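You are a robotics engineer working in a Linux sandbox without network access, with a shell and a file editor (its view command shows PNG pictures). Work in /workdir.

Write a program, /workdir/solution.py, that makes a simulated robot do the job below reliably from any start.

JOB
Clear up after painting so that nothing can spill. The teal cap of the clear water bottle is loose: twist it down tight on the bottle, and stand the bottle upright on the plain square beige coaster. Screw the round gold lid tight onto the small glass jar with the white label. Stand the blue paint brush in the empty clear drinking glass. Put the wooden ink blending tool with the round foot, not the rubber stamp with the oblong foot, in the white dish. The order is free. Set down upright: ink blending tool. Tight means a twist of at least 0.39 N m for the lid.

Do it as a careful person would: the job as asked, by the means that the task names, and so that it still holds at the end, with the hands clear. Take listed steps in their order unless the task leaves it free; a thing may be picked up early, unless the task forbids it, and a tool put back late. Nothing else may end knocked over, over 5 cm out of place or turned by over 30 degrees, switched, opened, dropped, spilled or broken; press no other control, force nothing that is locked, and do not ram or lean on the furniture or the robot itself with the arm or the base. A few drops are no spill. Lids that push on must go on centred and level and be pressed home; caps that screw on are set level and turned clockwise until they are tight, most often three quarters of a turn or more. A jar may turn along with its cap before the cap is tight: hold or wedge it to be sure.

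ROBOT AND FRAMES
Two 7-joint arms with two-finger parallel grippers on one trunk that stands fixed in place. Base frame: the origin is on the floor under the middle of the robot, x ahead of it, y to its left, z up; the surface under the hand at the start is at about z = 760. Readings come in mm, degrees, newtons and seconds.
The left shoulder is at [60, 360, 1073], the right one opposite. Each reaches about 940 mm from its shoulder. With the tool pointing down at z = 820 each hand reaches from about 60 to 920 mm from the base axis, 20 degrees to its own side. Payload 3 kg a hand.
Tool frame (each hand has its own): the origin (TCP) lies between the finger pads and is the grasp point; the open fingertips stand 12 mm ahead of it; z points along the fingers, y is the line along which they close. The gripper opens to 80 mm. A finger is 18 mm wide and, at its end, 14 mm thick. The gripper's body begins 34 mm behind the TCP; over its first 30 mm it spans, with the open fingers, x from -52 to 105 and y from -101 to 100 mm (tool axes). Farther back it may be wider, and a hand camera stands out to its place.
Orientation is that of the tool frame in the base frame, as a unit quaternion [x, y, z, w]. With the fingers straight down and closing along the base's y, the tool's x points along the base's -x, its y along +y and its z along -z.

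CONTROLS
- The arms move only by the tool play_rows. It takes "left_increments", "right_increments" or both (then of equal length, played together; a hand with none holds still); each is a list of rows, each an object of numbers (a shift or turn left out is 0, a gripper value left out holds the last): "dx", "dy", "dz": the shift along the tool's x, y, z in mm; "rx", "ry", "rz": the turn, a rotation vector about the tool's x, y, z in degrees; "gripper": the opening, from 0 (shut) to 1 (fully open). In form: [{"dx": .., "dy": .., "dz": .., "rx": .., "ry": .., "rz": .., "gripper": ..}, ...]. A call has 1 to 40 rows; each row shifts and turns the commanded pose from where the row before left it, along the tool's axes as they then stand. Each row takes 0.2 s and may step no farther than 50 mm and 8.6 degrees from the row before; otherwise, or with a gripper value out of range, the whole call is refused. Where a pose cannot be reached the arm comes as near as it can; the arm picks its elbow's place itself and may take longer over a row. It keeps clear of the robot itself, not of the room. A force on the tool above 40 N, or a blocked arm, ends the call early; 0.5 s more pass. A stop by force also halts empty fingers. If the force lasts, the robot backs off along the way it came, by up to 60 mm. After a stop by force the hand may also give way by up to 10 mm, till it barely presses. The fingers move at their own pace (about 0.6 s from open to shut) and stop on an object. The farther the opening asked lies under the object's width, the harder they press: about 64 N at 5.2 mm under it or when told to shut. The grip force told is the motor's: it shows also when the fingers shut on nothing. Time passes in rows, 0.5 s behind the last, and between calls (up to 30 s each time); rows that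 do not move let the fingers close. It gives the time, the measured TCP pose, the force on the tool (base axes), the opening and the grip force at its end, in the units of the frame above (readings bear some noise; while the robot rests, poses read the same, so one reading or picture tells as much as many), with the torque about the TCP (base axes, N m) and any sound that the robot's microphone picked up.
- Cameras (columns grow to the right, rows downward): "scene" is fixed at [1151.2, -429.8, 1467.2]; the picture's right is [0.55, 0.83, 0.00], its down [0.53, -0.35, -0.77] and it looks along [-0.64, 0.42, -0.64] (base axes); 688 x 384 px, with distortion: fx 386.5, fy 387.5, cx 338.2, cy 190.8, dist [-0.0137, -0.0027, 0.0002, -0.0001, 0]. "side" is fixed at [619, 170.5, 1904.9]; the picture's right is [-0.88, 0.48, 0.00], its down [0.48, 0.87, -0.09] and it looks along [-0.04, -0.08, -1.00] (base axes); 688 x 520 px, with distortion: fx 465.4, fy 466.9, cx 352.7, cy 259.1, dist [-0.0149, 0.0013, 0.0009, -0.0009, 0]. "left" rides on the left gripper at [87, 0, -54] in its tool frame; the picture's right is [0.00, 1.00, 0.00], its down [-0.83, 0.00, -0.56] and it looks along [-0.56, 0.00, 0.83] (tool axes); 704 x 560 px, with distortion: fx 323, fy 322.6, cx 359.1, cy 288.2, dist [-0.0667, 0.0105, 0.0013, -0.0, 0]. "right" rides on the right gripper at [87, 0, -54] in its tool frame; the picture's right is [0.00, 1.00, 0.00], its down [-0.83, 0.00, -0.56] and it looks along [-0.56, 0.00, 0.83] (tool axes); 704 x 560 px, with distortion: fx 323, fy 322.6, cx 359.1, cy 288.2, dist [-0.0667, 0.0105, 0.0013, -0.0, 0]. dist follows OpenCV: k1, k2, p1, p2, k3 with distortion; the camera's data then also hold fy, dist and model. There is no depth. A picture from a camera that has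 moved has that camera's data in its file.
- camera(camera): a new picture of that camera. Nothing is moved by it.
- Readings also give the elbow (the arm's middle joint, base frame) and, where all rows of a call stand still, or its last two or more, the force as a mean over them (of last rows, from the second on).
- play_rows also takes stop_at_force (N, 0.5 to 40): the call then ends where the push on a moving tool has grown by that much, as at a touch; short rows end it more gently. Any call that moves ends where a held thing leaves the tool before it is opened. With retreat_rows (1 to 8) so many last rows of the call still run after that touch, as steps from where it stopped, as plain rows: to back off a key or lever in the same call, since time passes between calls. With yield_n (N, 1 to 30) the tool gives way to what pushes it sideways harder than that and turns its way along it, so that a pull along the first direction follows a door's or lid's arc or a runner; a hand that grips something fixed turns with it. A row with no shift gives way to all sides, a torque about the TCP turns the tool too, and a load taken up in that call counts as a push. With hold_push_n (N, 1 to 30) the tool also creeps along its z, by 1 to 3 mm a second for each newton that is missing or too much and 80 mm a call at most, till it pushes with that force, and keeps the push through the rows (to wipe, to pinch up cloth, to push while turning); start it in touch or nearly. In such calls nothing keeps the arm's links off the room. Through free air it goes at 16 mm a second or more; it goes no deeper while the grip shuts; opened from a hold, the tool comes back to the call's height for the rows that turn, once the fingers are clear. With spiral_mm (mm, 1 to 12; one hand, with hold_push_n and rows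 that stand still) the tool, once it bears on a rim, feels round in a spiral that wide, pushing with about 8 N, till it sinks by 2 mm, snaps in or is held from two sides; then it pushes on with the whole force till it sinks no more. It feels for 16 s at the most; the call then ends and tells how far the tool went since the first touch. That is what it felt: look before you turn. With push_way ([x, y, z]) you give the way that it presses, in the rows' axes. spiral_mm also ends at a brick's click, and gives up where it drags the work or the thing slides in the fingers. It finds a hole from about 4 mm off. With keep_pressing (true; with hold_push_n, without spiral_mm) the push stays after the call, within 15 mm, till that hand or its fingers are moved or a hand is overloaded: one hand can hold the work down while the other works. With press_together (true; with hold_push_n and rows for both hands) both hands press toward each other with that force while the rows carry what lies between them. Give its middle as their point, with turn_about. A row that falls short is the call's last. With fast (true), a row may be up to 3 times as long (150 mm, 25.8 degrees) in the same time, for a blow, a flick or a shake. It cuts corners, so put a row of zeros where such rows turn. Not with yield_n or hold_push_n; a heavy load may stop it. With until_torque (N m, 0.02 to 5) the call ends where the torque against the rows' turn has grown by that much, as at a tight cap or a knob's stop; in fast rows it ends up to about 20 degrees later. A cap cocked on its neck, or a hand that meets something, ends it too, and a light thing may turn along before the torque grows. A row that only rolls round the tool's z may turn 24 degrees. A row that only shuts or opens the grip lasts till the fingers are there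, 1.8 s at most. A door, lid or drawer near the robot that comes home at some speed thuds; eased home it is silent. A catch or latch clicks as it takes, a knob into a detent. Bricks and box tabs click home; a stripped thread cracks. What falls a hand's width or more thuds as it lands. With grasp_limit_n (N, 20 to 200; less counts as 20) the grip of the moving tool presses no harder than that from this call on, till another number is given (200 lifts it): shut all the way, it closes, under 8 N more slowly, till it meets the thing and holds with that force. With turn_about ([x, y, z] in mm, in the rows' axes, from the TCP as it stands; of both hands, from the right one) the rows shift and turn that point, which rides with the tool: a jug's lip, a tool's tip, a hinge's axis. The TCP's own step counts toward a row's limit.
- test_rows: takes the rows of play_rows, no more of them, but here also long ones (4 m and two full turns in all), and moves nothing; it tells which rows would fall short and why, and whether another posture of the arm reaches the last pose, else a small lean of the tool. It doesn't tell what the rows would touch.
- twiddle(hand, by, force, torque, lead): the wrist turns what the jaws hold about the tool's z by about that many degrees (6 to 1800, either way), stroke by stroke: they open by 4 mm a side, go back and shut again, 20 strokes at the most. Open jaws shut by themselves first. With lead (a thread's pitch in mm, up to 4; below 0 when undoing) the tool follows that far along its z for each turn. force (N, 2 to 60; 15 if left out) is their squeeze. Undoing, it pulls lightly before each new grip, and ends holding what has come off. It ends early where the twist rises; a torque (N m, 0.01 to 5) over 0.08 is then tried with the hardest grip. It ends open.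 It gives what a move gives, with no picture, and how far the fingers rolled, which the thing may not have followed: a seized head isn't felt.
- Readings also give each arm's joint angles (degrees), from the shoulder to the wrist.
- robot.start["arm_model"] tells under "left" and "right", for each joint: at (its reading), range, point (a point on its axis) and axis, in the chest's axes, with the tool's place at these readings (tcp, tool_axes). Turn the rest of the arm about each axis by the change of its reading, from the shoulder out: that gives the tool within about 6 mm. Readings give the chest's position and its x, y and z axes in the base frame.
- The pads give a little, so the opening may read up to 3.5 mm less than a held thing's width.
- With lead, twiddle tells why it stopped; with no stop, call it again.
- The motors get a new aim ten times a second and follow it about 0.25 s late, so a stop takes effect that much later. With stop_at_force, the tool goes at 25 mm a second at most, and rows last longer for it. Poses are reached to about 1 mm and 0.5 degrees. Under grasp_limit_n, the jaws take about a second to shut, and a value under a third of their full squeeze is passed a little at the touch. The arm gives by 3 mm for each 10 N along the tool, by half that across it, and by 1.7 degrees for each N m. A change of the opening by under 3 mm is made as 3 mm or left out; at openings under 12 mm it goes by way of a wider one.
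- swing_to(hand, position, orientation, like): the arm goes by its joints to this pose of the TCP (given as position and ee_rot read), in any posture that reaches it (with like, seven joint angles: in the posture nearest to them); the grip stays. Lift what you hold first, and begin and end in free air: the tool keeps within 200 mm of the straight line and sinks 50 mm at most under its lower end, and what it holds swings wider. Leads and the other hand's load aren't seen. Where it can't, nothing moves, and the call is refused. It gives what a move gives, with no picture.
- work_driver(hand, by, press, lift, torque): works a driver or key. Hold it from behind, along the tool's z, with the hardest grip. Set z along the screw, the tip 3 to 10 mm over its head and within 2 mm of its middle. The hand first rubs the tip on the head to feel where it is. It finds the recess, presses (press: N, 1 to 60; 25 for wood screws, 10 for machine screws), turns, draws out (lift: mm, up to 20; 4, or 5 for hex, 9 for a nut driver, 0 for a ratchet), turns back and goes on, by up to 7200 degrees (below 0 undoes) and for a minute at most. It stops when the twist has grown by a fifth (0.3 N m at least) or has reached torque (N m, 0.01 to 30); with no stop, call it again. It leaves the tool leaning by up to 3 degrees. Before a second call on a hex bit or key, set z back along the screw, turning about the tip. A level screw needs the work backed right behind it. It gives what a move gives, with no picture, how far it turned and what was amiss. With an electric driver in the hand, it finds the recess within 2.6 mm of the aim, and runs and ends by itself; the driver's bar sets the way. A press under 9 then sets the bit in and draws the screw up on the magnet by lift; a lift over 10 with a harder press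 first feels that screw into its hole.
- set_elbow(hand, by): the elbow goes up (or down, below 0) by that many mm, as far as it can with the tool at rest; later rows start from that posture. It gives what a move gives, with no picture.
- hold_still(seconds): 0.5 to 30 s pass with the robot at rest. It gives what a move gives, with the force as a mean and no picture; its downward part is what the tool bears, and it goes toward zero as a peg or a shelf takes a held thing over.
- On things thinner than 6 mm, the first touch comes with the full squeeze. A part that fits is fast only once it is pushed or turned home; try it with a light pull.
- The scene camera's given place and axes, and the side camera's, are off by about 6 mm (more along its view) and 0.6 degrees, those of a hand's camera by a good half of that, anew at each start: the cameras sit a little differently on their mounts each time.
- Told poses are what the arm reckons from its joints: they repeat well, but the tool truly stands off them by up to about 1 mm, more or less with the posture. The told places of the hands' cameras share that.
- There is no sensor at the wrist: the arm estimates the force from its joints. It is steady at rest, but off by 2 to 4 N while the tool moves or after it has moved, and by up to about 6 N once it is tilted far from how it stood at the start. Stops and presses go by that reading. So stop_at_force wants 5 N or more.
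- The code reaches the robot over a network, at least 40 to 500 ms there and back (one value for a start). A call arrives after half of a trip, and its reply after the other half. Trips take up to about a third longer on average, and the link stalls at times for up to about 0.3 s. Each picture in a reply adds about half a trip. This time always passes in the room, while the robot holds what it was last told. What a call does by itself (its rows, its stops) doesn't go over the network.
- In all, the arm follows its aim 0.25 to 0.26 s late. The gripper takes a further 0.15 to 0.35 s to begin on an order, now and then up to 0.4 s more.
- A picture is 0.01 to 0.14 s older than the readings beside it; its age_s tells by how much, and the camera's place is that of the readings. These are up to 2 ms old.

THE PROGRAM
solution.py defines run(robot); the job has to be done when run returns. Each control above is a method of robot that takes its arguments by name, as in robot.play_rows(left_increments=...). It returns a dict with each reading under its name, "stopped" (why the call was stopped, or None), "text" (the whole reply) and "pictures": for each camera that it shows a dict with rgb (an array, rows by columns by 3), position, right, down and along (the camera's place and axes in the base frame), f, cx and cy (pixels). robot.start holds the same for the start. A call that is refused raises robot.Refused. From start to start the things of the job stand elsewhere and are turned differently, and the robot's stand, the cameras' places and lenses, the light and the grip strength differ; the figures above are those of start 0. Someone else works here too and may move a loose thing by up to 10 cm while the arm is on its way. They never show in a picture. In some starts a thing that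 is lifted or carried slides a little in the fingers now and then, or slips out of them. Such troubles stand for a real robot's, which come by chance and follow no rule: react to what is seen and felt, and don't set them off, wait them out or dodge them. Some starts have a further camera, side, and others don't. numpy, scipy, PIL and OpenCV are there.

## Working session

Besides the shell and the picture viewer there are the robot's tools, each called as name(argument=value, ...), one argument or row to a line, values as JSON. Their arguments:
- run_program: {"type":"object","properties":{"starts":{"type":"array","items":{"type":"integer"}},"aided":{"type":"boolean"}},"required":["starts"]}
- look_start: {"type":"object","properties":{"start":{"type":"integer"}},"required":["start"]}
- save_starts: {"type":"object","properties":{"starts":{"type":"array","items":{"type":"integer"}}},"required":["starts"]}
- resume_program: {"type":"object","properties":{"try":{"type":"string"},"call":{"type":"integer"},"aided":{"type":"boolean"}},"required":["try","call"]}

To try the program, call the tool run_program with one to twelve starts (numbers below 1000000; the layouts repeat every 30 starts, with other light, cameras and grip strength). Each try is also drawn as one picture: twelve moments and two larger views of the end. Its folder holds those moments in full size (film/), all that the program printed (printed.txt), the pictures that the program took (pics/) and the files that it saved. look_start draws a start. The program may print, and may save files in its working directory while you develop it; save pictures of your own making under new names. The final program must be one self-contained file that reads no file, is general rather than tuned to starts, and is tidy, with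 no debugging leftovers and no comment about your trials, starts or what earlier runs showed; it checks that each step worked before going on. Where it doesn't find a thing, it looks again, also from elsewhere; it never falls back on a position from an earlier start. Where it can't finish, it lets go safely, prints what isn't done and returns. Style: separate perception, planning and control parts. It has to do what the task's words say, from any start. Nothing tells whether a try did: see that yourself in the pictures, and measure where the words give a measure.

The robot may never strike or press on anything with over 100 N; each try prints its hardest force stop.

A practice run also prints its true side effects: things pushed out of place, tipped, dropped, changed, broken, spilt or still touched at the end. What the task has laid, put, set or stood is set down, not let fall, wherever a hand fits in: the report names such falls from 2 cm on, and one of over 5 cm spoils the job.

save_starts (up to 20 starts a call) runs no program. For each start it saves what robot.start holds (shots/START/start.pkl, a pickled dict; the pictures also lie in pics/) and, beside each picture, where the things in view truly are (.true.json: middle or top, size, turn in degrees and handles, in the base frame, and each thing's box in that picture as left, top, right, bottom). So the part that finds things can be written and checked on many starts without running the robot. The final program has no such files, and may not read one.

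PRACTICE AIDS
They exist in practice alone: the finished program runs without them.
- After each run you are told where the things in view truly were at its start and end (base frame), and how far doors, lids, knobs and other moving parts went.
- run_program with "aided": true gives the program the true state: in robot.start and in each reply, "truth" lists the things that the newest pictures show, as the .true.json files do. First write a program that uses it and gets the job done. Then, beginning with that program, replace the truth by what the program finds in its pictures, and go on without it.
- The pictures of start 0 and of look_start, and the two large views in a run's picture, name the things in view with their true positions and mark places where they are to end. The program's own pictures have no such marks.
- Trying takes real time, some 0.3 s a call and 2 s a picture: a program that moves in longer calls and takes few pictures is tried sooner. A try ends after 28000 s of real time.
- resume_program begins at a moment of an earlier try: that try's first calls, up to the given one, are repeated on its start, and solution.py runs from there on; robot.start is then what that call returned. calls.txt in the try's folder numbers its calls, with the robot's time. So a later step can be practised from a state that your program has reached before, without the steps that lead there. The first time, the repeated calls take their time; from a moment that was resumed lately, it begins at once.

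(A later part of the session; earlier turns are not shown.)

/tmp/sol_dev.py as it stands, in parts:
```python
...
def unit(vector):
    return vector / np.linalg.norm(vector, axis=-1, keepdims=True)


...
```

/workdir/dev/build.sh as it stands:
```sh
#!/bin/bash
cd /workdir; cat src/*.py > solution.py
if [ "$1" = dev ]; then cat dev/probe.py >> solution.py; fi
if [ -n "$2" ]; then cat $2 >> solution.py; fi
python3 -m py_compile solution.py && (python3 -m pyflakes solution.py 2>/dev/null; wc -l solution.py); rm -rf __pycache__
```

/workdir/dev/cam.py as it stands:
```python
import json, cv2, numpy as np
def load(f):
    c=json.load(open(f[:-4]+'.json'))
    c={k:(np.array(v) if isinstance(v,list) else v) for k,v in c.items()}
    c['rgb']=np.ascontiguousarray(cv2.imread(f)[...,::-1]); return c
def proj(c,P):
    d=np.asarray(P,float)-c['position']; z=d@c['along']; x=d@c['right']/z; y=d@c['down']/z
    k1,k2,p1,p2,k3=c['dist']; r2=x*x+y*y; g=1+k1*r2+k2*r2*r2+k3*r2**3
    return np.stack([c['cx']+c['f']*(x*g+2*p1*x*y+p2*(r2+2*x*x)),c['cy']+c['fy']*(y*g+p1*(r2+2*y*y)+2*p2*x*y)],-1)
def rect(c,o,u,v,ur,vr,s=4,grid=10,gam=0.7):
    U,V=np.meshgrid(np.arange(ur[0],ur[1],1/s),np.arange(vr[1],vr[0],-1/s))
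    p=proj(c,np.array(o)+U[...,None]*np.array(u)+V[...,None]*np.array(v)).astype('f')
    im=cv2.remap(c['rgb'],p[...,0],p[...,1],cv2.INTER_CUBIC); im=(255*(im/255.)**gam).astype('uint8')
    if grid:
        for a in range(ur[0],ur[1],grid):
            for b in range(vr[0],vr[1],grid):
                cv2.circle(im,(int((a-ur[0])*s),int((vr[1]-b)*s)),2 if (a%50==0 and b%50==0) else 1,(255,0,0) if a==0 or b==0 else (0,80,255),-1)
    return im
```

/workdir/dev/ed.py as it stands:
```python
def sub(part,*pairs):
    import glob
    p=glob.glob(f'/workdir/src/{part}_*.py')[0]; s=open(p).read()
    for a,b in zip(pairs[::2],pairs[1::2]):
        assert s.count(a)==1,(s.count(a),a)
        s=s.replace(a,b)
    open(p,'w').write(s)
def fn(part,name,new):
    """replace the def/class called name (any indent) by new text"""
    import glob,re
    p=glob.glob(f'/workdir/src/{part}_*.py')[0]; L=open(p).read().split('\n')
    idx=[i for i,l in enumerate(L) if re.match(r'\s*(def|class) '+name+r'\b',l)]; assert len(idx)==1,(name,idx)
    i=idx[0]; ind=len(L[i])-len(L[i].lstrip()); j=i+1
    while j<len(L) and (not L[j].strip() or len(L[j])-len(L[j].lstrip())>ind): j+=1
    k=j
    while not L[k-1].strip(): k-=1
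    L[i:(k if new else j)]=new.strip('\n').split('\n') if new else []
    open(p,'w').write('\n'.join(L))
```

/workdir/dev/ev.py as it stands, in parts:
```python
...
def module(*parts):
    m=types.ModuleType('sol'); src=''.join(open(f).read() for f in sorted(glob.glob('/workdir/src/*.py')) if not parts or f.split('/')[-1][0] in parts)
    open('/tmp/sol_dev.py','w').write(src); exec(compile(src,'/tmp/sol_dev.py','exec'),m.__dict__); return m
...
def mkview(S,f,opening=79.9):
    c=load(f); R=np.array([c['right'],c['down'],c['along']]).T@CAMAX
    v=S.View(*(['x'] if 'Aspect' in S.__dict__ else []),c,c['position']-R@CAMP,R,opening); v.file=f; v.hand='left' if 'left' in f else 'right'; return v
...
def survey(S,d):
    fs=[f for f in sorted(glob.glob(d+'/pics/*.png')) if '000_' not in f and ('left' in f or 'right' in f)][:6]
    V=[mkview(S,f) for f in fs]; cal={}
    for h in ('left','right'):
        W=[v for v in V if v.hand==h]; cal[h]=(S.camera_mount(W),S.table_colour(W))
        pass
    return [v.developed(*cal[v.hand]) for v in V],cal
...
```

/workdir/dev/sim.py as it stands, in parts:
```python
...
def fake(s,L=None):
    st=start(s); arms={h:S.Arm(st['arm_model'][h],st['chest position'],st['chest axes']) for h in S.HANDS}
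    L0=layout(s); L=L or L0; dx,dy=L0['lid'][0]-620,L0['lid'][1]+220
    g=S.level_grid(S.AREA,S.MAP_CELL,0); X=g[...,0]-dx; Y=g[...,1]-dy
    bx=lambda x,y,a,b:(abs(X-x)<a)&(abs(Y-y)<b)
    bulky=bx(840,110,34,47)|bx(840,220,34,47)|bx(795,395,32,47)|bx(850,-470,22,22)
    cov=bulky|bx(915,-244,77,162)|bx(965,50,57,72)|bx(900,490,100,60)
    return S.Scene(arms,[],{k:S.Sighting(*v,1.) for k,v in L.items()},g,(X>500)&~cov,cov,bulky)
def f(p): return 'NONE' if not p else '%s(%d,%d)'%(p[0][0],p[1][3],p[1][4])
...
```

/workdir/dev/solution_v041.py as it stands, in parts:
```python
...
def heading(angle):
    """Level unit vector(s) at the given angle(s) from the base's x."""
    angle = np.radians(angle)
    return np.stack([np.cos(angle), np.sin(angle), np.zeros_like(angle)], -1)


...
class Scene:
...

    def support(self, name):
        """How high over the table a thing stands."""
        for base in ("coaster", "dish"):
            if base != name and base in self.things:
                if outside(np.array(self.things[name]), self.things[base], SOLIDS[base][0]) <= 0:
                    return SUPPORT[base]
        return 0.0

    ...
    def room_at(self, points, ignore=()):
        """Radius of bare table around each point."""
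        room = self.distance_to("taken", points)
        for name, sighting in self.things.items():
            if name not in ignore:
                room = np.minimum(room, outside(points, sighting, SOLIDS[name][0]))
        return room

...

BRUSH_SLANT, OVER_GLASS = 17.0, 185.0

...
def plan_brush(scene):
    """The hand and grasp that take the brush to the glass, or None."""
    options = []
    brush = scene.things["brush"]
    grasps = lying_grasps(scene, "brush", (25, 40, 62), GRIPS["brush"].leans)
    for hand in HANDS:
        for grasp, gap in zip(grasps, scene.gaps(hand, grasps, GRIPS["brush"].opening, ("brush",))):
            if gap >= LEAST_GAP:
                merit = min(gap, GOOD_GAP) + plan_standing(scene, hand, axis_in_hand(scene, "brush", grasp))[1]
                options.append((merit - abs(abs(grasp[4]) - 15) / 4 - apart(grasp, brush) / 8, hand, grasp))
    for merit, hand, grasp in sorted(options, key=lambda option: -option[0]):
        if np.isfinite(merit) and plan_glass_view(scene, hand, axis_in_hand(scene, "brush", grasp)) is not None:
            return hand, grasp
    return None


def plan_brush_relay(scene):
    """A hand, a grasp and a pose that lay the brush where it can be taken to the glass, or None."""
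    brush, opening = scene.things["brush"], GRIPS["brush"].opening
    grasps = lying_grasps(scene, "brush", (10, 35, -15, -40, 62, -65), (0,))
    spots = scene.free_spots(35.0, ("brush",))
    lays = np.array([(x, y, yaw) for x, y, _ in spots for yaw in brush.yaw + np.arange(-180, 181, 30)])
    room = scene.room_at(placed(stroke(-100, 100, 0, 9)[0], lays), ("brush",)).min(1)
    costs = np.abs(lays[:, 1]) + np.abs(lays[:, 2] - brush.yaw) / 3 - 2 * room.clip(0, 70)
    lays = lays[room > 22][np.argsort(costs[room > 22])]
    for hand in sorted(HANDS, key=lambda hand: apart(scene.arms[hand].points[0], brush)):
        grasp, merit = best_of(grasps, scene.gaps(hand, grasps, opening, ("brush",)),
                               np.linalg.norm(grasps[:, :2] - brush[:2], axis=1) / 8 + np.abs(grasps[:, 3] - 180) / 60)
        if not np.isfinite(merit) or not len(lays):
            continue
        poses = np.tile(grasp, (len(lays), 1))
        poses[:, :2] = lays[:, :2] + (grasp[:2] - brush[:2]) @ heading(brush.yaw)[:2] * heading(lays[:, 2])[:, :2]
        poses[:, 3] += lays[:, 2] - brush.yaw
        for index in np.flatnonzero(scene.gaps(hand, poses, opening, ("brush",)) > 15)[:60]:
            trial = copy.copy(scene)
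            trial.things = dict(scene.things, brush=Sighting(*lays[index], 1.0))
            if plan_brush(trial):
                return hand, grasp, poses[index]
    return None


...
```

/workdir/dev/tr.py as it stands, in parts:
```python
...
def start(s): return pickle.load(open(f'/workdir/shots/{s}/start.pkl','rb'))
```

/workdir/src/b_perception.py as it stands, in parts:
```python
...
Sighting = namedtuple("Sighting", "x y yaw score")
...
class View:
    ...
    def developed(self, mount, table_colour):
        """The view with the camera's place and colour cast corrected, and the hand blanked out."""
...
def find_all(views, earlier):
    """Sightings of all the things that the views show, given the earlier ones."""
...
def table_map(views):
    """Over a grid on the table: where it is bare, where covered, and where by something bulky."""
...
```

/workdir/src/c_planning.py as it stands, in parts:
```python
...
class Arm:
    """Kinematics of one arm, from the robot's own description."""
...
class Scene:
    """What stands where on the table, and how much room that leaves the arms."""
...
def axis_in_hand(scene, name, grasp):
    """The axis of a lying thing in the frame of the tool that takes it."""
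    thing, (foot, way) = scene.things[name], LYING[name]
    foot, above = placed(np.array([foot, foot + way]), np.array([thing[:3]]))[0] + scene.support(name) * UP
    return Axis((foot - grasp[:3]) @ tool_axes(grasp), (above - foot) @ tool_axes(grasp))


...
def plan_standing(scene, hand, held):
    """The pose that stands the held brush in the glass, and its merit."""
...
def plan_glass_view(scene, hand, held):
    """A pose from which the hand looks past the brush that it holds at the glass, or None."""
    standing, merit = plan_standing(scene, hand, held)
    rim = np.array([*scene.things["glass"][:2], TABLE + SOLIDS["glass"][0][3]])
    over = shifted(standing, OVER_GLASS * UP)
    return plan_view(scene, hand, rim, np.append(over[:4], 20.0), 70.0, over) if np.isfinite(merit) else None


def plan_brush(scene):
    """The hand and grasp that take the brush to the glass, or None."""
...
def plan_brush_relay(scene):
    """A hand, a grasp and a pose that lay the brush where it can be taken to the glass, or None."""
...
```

```bash
cd /workdir && cat dev/rl.py; echo -----; cat dev/ev.py | head -50
```

```text
import sys,re,os; sys.path.insert(0,'/workdir/dev')
from ev import *
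def pics(run):
    """call number -> dict(file, opening, truth, where, finds)"""
    d='/workdir/runs/'+run; fs=[f for f in sorted(glob.glob(d+'/pics/*.png'),key=lambda f:int(os.path.basename(f).split('_')[0])) if '/000_' not in f]
    out={}; T={}; op={'L':79.9,'R':79.9}; last=None; at={}
    for l in open(d+'/log.txt'):
        if l.startswith('  FIND') and last: out[last]['finds'].append(l.strip()[5:])
        if l.startswith('  '): continue
        for n,v in re.findall(r'(\w+)\(([-\d ]+)\)',l): T[n]=tuple(map(float,v.split()))
        for h,o in re.findall(r'([LR])\[[^\]]*\] F[^o]*o([\d.]+)',l): op[h]=float(o)
        for h,o in re.findall(r'([LR])\[([^|]*)\|',l): at[h]=np.array(o.split(),float)
        if ' CAM' in l:
            f=fs[len(out)]; last=int(l.split()[0])
            out[last]=dict(file=f,opening=op['L' if 'left' in f else 'R'],tcp=at.get('L' if 'left' in f else 'R'),truth=dict(T),where=l.split()[2],finds=[])
    return out
def mk(S,p):
    v=mkview(S,p['file'],p['opening'])
    if p['tcp'] is not None: v.tcp=p['tcp']
    return v
def views(S,run):
    P=pics(run); first=[mk(S,P[n]) for n in list(P)[:6]]
    cal={h:(S.camera_mount([v for v in first if v.hand==h]),S.table_colour([v for v in first if v.hand==h])) for h in S.HANDS}
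    def get(n,load=()):
        v=mk(S,P[n]); return v.developed(*cal[v.hand]).without(load)
    return P,get,cal
def show(run,ns,cols=2,size=(600,477),out='/tmp/a.png'):
    P=pics(run); mont([load(P[n]['file'])['rgb'] for n in ns],cols,out,size,ns)
if __name__=='__main__': show(sys.argv[1],[int(a) for a in sys.argv[2:]],*( (3,(440,350)) if len(sys.argv)>6 else ()))
def surveys(S,run):
    P,get,cal=views(S,run); g=[]; last=None
    for n,p in P.items():
        if '_views_from' in p['where']:
            g.append(n)
            if len(g)==6: yield g[0],[get(k) for k in g],P[g[-1]]['truth']; g=[]
        else: g=[]
-----
import sys,glob,time,types,warnings; sys.path.insert(0,'/workdir/dev')
from cam import load; from tr import *; from mont import *
def module(*parts):
    m=types.ModuleType('sol'); src=''.join(open(f).read() for f in sorted(glob.glob('/workdir/src/*.py')) if not parts or f.split('/')[-1][0] in parts)
    open('/tmp/sol_dev.py','w').write(src); exec(compile(src,'/tmp/sol_dev.py','exec'),m.__dict__); return m
CAMAX=np.array([[0,1,0],[-.8268,0,-.5625],[-.5625,0,.8268]]); CAMP=np.array([86.67,0,-53.49])
def mkview(S,f,opening=79.9):
    c=load(f); R=np.array([c['right'],c['down'],c['along']]).T@CAMAX
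    v=S.View(*(['x'] if 'Aspect' in S.__dict__ else []),c,c['position']-R@CAMP,R,opening); v.file=f; v.hand='left' if 'left' in f else 'right'; return v
NAMES={'water bottle':'bottle','chipboard blank':'coaster','clip jar':'jar','paint brush':'brush','ink blending tool':'tool','sponge dish':'dish','brush water glass':'glass','rubber stamp':'stamp'}
def layout(s):
    o={}
    for t in truth(s%30):
        n=NAMES.get(t['name'])
        if t['name']=='lid' and t['size'][0]>40: n='lid'
        if n: o[n]=(t['centre'][0],t['centre'][1],t['yaw'])
    o['stamp']=(o['lid'][0]+220,o['lid'][1]+230,-90); o['brush']=(*o['brush'][:2],o['brush'][2]+180)
    return o
def survey(S,d):
    fs=[f for f in sorted(glob.glob(d+'/pics/*.png')) if '000_' not in f and ('left' in f or 'right' in f)][:6]
    V=[mkview(S,f) for f in fs]; cal={}
    for h in ('left','right'):
        W=[v for v in V if v.hand==h]; cal[h]=(S.camera_mount(W),S.table_colour(W))
        pass
    return [v.developed(*cal[v.hand]) for v in V],cal
if __name__=='__main__':
    S=module('a','b')
    for d in sys.argv[1:]:
        s=int(d.split('start')[-1]); t0=time.time(); V,cal=survey(S,d); L=layout(s); out=[]
        for k in S.LOOKS:
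            F=S.sightings(k,V); t=L.get(k,(0,0,0))
            ok=lambda f: S.apart(f,t)<10 and (k!='brush' or abs((f.yaw-t[2]+180)%360-180)<5)
            g=[f for f in F if ok(f)]; b=[f.score for f in F if not ok(f)]
            out.append('%s %s/%02d'%(k[:4],'%.1f:%02d'%(S.apart(g[0],t),g[0].score*100) if g else '--',100*max(b+[0])))
        print(s,' '.join(out),'%.0fs'%(time.time()-t0))
```

save_starts(
  starts=[254],
)

```text
shots/254: start.pkl, pics/000_scene.true.json, pics/000_right.true.json, pics/000_left.true.json, pics/000_side.true.json
```

```bash
cd /workdir && cat > dev/t254.py <<'E'
import sys,pickle; sys.path.insert(0,'/workdir/dev')
from ev import *
S=module('a','b','c')
def scene254():
    st=pickle.load(open('shots/254/start.pkl','rb')); arms={h:S.Arm(st['arm_model'][h],st['chest position'],st['chest axes']) for h in S.HANDS}
    try: things,maps=pickle.load(open('/tmp/s254.pkl','rb'))
    except FileNotFoundError:
        V,cal=survey(S,'runs/041_start254')
        W=[mkview(S,'runs/041_start254/pics/'+n+'.png') for n in '226_left 229_left 232_left 227_right 230_right 233_right'.split()]
        W=[v.developed(*cal[v.hand]) for v in W]
        things={k:tuple(v) for k,v in S.find_all(W,{}).items()}; maps=S.table_map(W); pickle.dump((things,maps),open('/tmp/s254.pkl','wb'))
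    return S.Scene(arms,[],{k:S.Sighting(*v) for k,v in things.items()},*maps)
if __name__=='__main__':
    sc=scene254(); print({k:np.round(v,1).tolist() for k,v in sc.things.items()})
    p=S.plan_brush(sc); print(p)
    if p:
        held=S.axis_in_hand(sc,'brush',p[1]); g=sc.things['glass']; away=S.unit(np.array(g[:2])-sc.arms[p[0]].points[0][:2])
        for d in (-10,-3,0,1,3,10):
            sc.things['glass']=S.Sighting(*(g[:2]+d*away),0,1)
            print(d,S.plan_standing(sc,p[0],held),S.plan_glass_view(sc,p[0],held))
    else: print(S.plan_brush_relay(sc))
E
python3 dev/t254.py
```

```text
{'bottle': [518.3, 72.8, 0.0, 0.8], 'coaster': [518.4, 75.8, 12.9, 0.9], 'brush': [696.9, -328.5, 479.1, 0.8], 'closed jar': [691.9, -157.1, 0.0, 0.9], 'glass': [672.1, 276.6, 0.0, 0.9], 'dish': [501.0, 382.8, 156.9, 0.7], 'stamp': [786.2, 9.9, 90.0, 0.5], 'tool': [499.7, 382.9, 0.0, 0.9]}
('right', array([ 677.48129694, -293.5370956 ,  775.5910718 ,  119.09329339,
        -15.        ]))
-10 (array([665.12081587, 286.54382265, 906.18385574,  90.        ,
        58.        ]), 16.67857142857143) [ 595.12081587  216.54382265 1091.18385574  115.           35.        ]
-3 (array([672.94702148, 291.33021138, 906.18385574,  80.        ,
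        58.        ]), 5.420017366632503) [ 602.94702148  221.33021138 1091.18385574  105.           35.        ]
0 (array([675.02596144, 293.49308185, 906.18385574,  80.        ,
        58.        ]), 5.91337535385577) [ 605.02596144  223.49308185 1091.18385574  105.           35.        ]
1 (array([681.31076222, 262.50124703, 906.18385574, -60.        ,
        58.        ]), -inf) None
3 (array([682.69672219, 263.94316068, 906.18385574, -60.        ,
        58.        ]), -inf) None
10 (array([687.5475821 , 268.98985843, 906.18385574, -60.        ,
        58.        ]), -inf) None
```

```bash
cd /workdir && python3 - <<'E'
import sys; sys.path.insert(0,'dev')
from ed import *
sub('c','''    def support(self, name):
        """How high over''','''    def supposing(self, name, x, y, yaw=0.0):
        """The same scene with one thing elsewhere."""
        scene = copy.copy(self)
        scene.things = {**self.things, name: Sighting(x, y, yaw, 1.0)}
        return scene

    def support(self, name):
        """How high over''',
'BRUSH_SLANT, OVER_GLASS = 17.0, 185.0','BRUSH_SLANT, OVER_GLASS, GLASS_DOUBT = 17.0, 185.0, 8.0',
'''    """The hand and grasp that take the brush to the glass, or None."""
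    options = []
    brush = scene.things["brush"]
''','''    """The hand and grasp that take the brush to the glass, even if that stands a little off, or None."""
    options, brush, glass = [], scene.things["brush"], scene.things["glass"]
    cases = [scene] + [scene.supposing("glass", *(glass[:2] + GLASS_DOUBT * way[:2]))
                       for way in heading([0, 90, 180, 270])]
''',
'''        if np.isfinite(merit) and plan_glass_view(scene, hand, axis_in_hand(scene, "brush", grasp)) is not None:
''','''        held = axis_in_hand(scene, "brush", grasp)
        if np.isfinite(merit) and all(plan_glass_view(case, hand, held) is not None for case in cases):
''',
'''            trial = copy.copy(scene)
            trial.things = dict(scene.things, brush=Sighting(*lays[index], 1.0))
            if plan_brush(trial):
''','''            if plan_brush(scene.supposing("brush", *lays[index])):
''')
E
python3 dev/t254.py
cat > dev/tbr.py <<'E'
import sys,types,pickle; sys.path.insert(0,'/workdir/dev')
import sim; from sim import *
O=types.ModuleType('old'); exec(compile(open('dev/solution_v041.py').read(),'old','exec'),O.__dict__)
def res(M,sc):
    t=time.process_time(); p=M.plan_brush(sc)
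    r=f(p) if p else 'relay '+f(M.plan_brush_relay(sc))
    return r,time.process_time()-t
rng=np.random.default_rng(int(sys.argv[1])); n=int(sys.argv[2]); none=[0,0]; relay=[0,0]; tot=0; tmax=[0,0]
for s in range(30):
  for k in range(n):
    sc=fake(s); T=sc.things; T['tool']=T['dish']; T['bottle']=T['coaster']; T['closed jar']=T.pop('jar'); T.pop('lid')
    if int(sys.argv[1]):
        name=('glass','brush')[k%2]
        for _ in range(50):
            p=np.array(T[name][:2])+rng.uniform(40,100)*S.heading(rng.uniform(0,360))[:2]
            pts=np.array([[*p,760]]) if name=='glass' else np.array([[*p,760]])+np.linspace(-98,98,9)[:,None]*S.heading(T[name].yaw)
            if sc.room_at(pts,(name,)).min()>(42 if name=='glass' else 10): break
        else: continue
        T[name]=S.Sighting(*p,T[name].yaw,1.)
    (a,ta),(b,tb)=res(O,sc),res(S,sc); tot+=1; tmax=[max(tmax[0],ta),max(tmax[1],tb)]
    for i,r in enumerate((a,b)): none[i]+='NONE' in r; relay[i]+='relay' in r
    if a!=b or 'NONE' in b: print(s,k,a,'|',b,np.round(T['glass'][:2]),'%.0f %.0fs'%(ta,tb),flush=True)
print(tot,'none',none,'relay',relay,'tmax',tmax)
E
export OMP_NUM_THREADS=1; (timeout 550 python3 dev/tbr.py 0 1 > /tmp/b0.txt &  timeout 550 python3 dev/tbr.py 1 4 > /tmp/b1.txt; wait); cat /tmp/b0.txt; echo; cat /tmp/b1.txt
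```

```text
{'bottle': [518.3, 72.8, 0.0, 0.8], 'coaster': [518.4, 75.8, 12.9, 0.9], 'brush': [696.9, -328.5, 479.1, 0.8], 'closed jar': [691.9, -157.1, 0.0, 0.9], 'glass': [672.1, 276.6, 0.0, 0.9], 'dish': [501.0, 382.8, 156.9, 0.7], 'stamp': [786.2, 9.9, 90.0, 0.5], 'tool': [499.7, 382.9, 0.0, 0.9]}
None
('right', array([ 692.06828994, -319.75196991,  773.8       ,  119.09329339,
          0.        ]), array([594.86358313, -48.58004789, 773.8       , 239.09329339,
         0.        ]))
8 0 r(84,-15) | relay r(264,0) [647. 288.] 1 2s
20 0 r(243,15) | r(243,0) [744. 190.] 1 1s
30 none [0, 0] relay [4, 5] tmax [1.920124659999999, 2.2766651789999983]

3 1 relay NONE | relay NONE [597.  91.] 0 0s
6 0 r(258,-28) | relay r(258,0) [636. 293.] 0 2s
8 3 r(84,0) | relay r(264,0) [647. 288.] 1 2s
11 2 r(298,-28) | r(298,-15) [650. 282.] 1 1s
20 1 r(243,15) | r(243,0) [744. 190.] 1 1s
120 none [1, 1] relay [16, 18] tmax [2.055197019000005, 2.4037038600000002]
```

```bash
cd /workdir && sed -i "s/if a!=b or 'NONE' in b: print(s,k,a,'|',b,np.round(T\['glass'\]\[:2\]),/if 'NONE' in a+b: print(s,k,a,'|',b,{n:np.round(T[n][:3]).tolist() for n in ('glass','brush','bottle','closed jar','dish')},/" dev/tbr.py && export OMP_NUM_THREADS=1; (timeout 570 python3 dev/tbr.py 2 8 > /tmp/b0.txt &  timeout 570 python3 dev/tbr.py 3 8 > /tmp/b1.txt; wait); cat /tmp/b0.txt; echo; cat /tmp/b1.txt
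```

```text
15 3 relay NONE | relay NONE {'glass': [621.0, 230.0, -77.0], 'brush': [820.0, 9.0, 185.0], 'bottle': [435.0, 212.0, 1.0], 'closed jar': [643.0, -223.0, -176.0], 'dish': [492.0, 564.0, -99.0]} 0 0s
240 none [1, 1] relay [37, 41] tmax [2.142390708999997, 2.5015914990000283]

3 3 relay NONE | relay NONE {'glass': [597.0, 91.0, 36.0], 'brush': [806.0, -87.0, 356.0], 'bottle': [451.0, 62.0, 26.0], 'closed jar': [612.0, -242.0, -101.0], 'dish': [543.0, 246.0, -39.0]} 0 0s
27 1 relay NONE | relay NONE {'glass': [540.0, 202.0, 112.0], 'brush': [727.0, 15.0, 268.0], 'bottle': [638.0, -32.0, 133.0], 'closed jar': [592.0, -297.0, -47.0], 'dish': [572.0, 413.0, -19.0]} 0 0s
240 none [2, 2] relay [29, 32] tmax [3.5665705090000017, 3.8371595190000107]
```

```bash
cd /workdir && dev/build.sh && cp solution.py dev/solution_v042.py && diff dev/solution_v041.py solution.py; awk 'length>120' solution.py | wc -l
```

```text
1741 solution.py
764a765,770
>     def supposing(self, name, x, y, yaw=0.0):
>         """The same scene with one thing elsewhere."""
>         scene = copy.copy(self)
>         scene.things = {**self.things, name: Sighting(x, y, yaw, 1.0)}
>         return scene
> 
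1062c1068
< BRUSH_SLANT, OVER_GLASS = 17.0, 185.0
---
> BRUSH_SLANT, OVER_GLASS, GLASS_DOUBT = 17.0, 185.0, 8.0
1084,1086c1090,1093
<     """The hand and grasp that take the brush to the glass, or None."""
<     options = []
<     brush = scene.things["brush"]
---
>     """The hand and grasp that take the brush to the glass, even if that stands a little off, or None."""
>     options, brush, glass = [], scene.things["brush"], scene.things["glass"]
>     cases = [scene] + [scene.supposing("glass", *(glass[:2] + GLASS_DOUBT * way[:2]))
>                        for way in heading([0, 90, 180, 270])]
1094c1101,1102
<         if np.isfinite(merit) and plan_glass_view(scene, hand, axis_in_hand(scene, "brush", grasp)) is not None:
---
>         held = axis_in_hand(scene, "brush", grasp)
>         if np.isfinite(merit) and all(plan_glass_view(case, hand, held) is not None for case in cases):
1117,1119c1125
<             trial = copy.copy(scene)
<             trial.things = dict(scene.things, brush=Sighting(*lays[index], 1.0))
<             if plan_brush(trial):
---
>             if plan_brush(scene.supposing("brush", *lays[index])):
0
```

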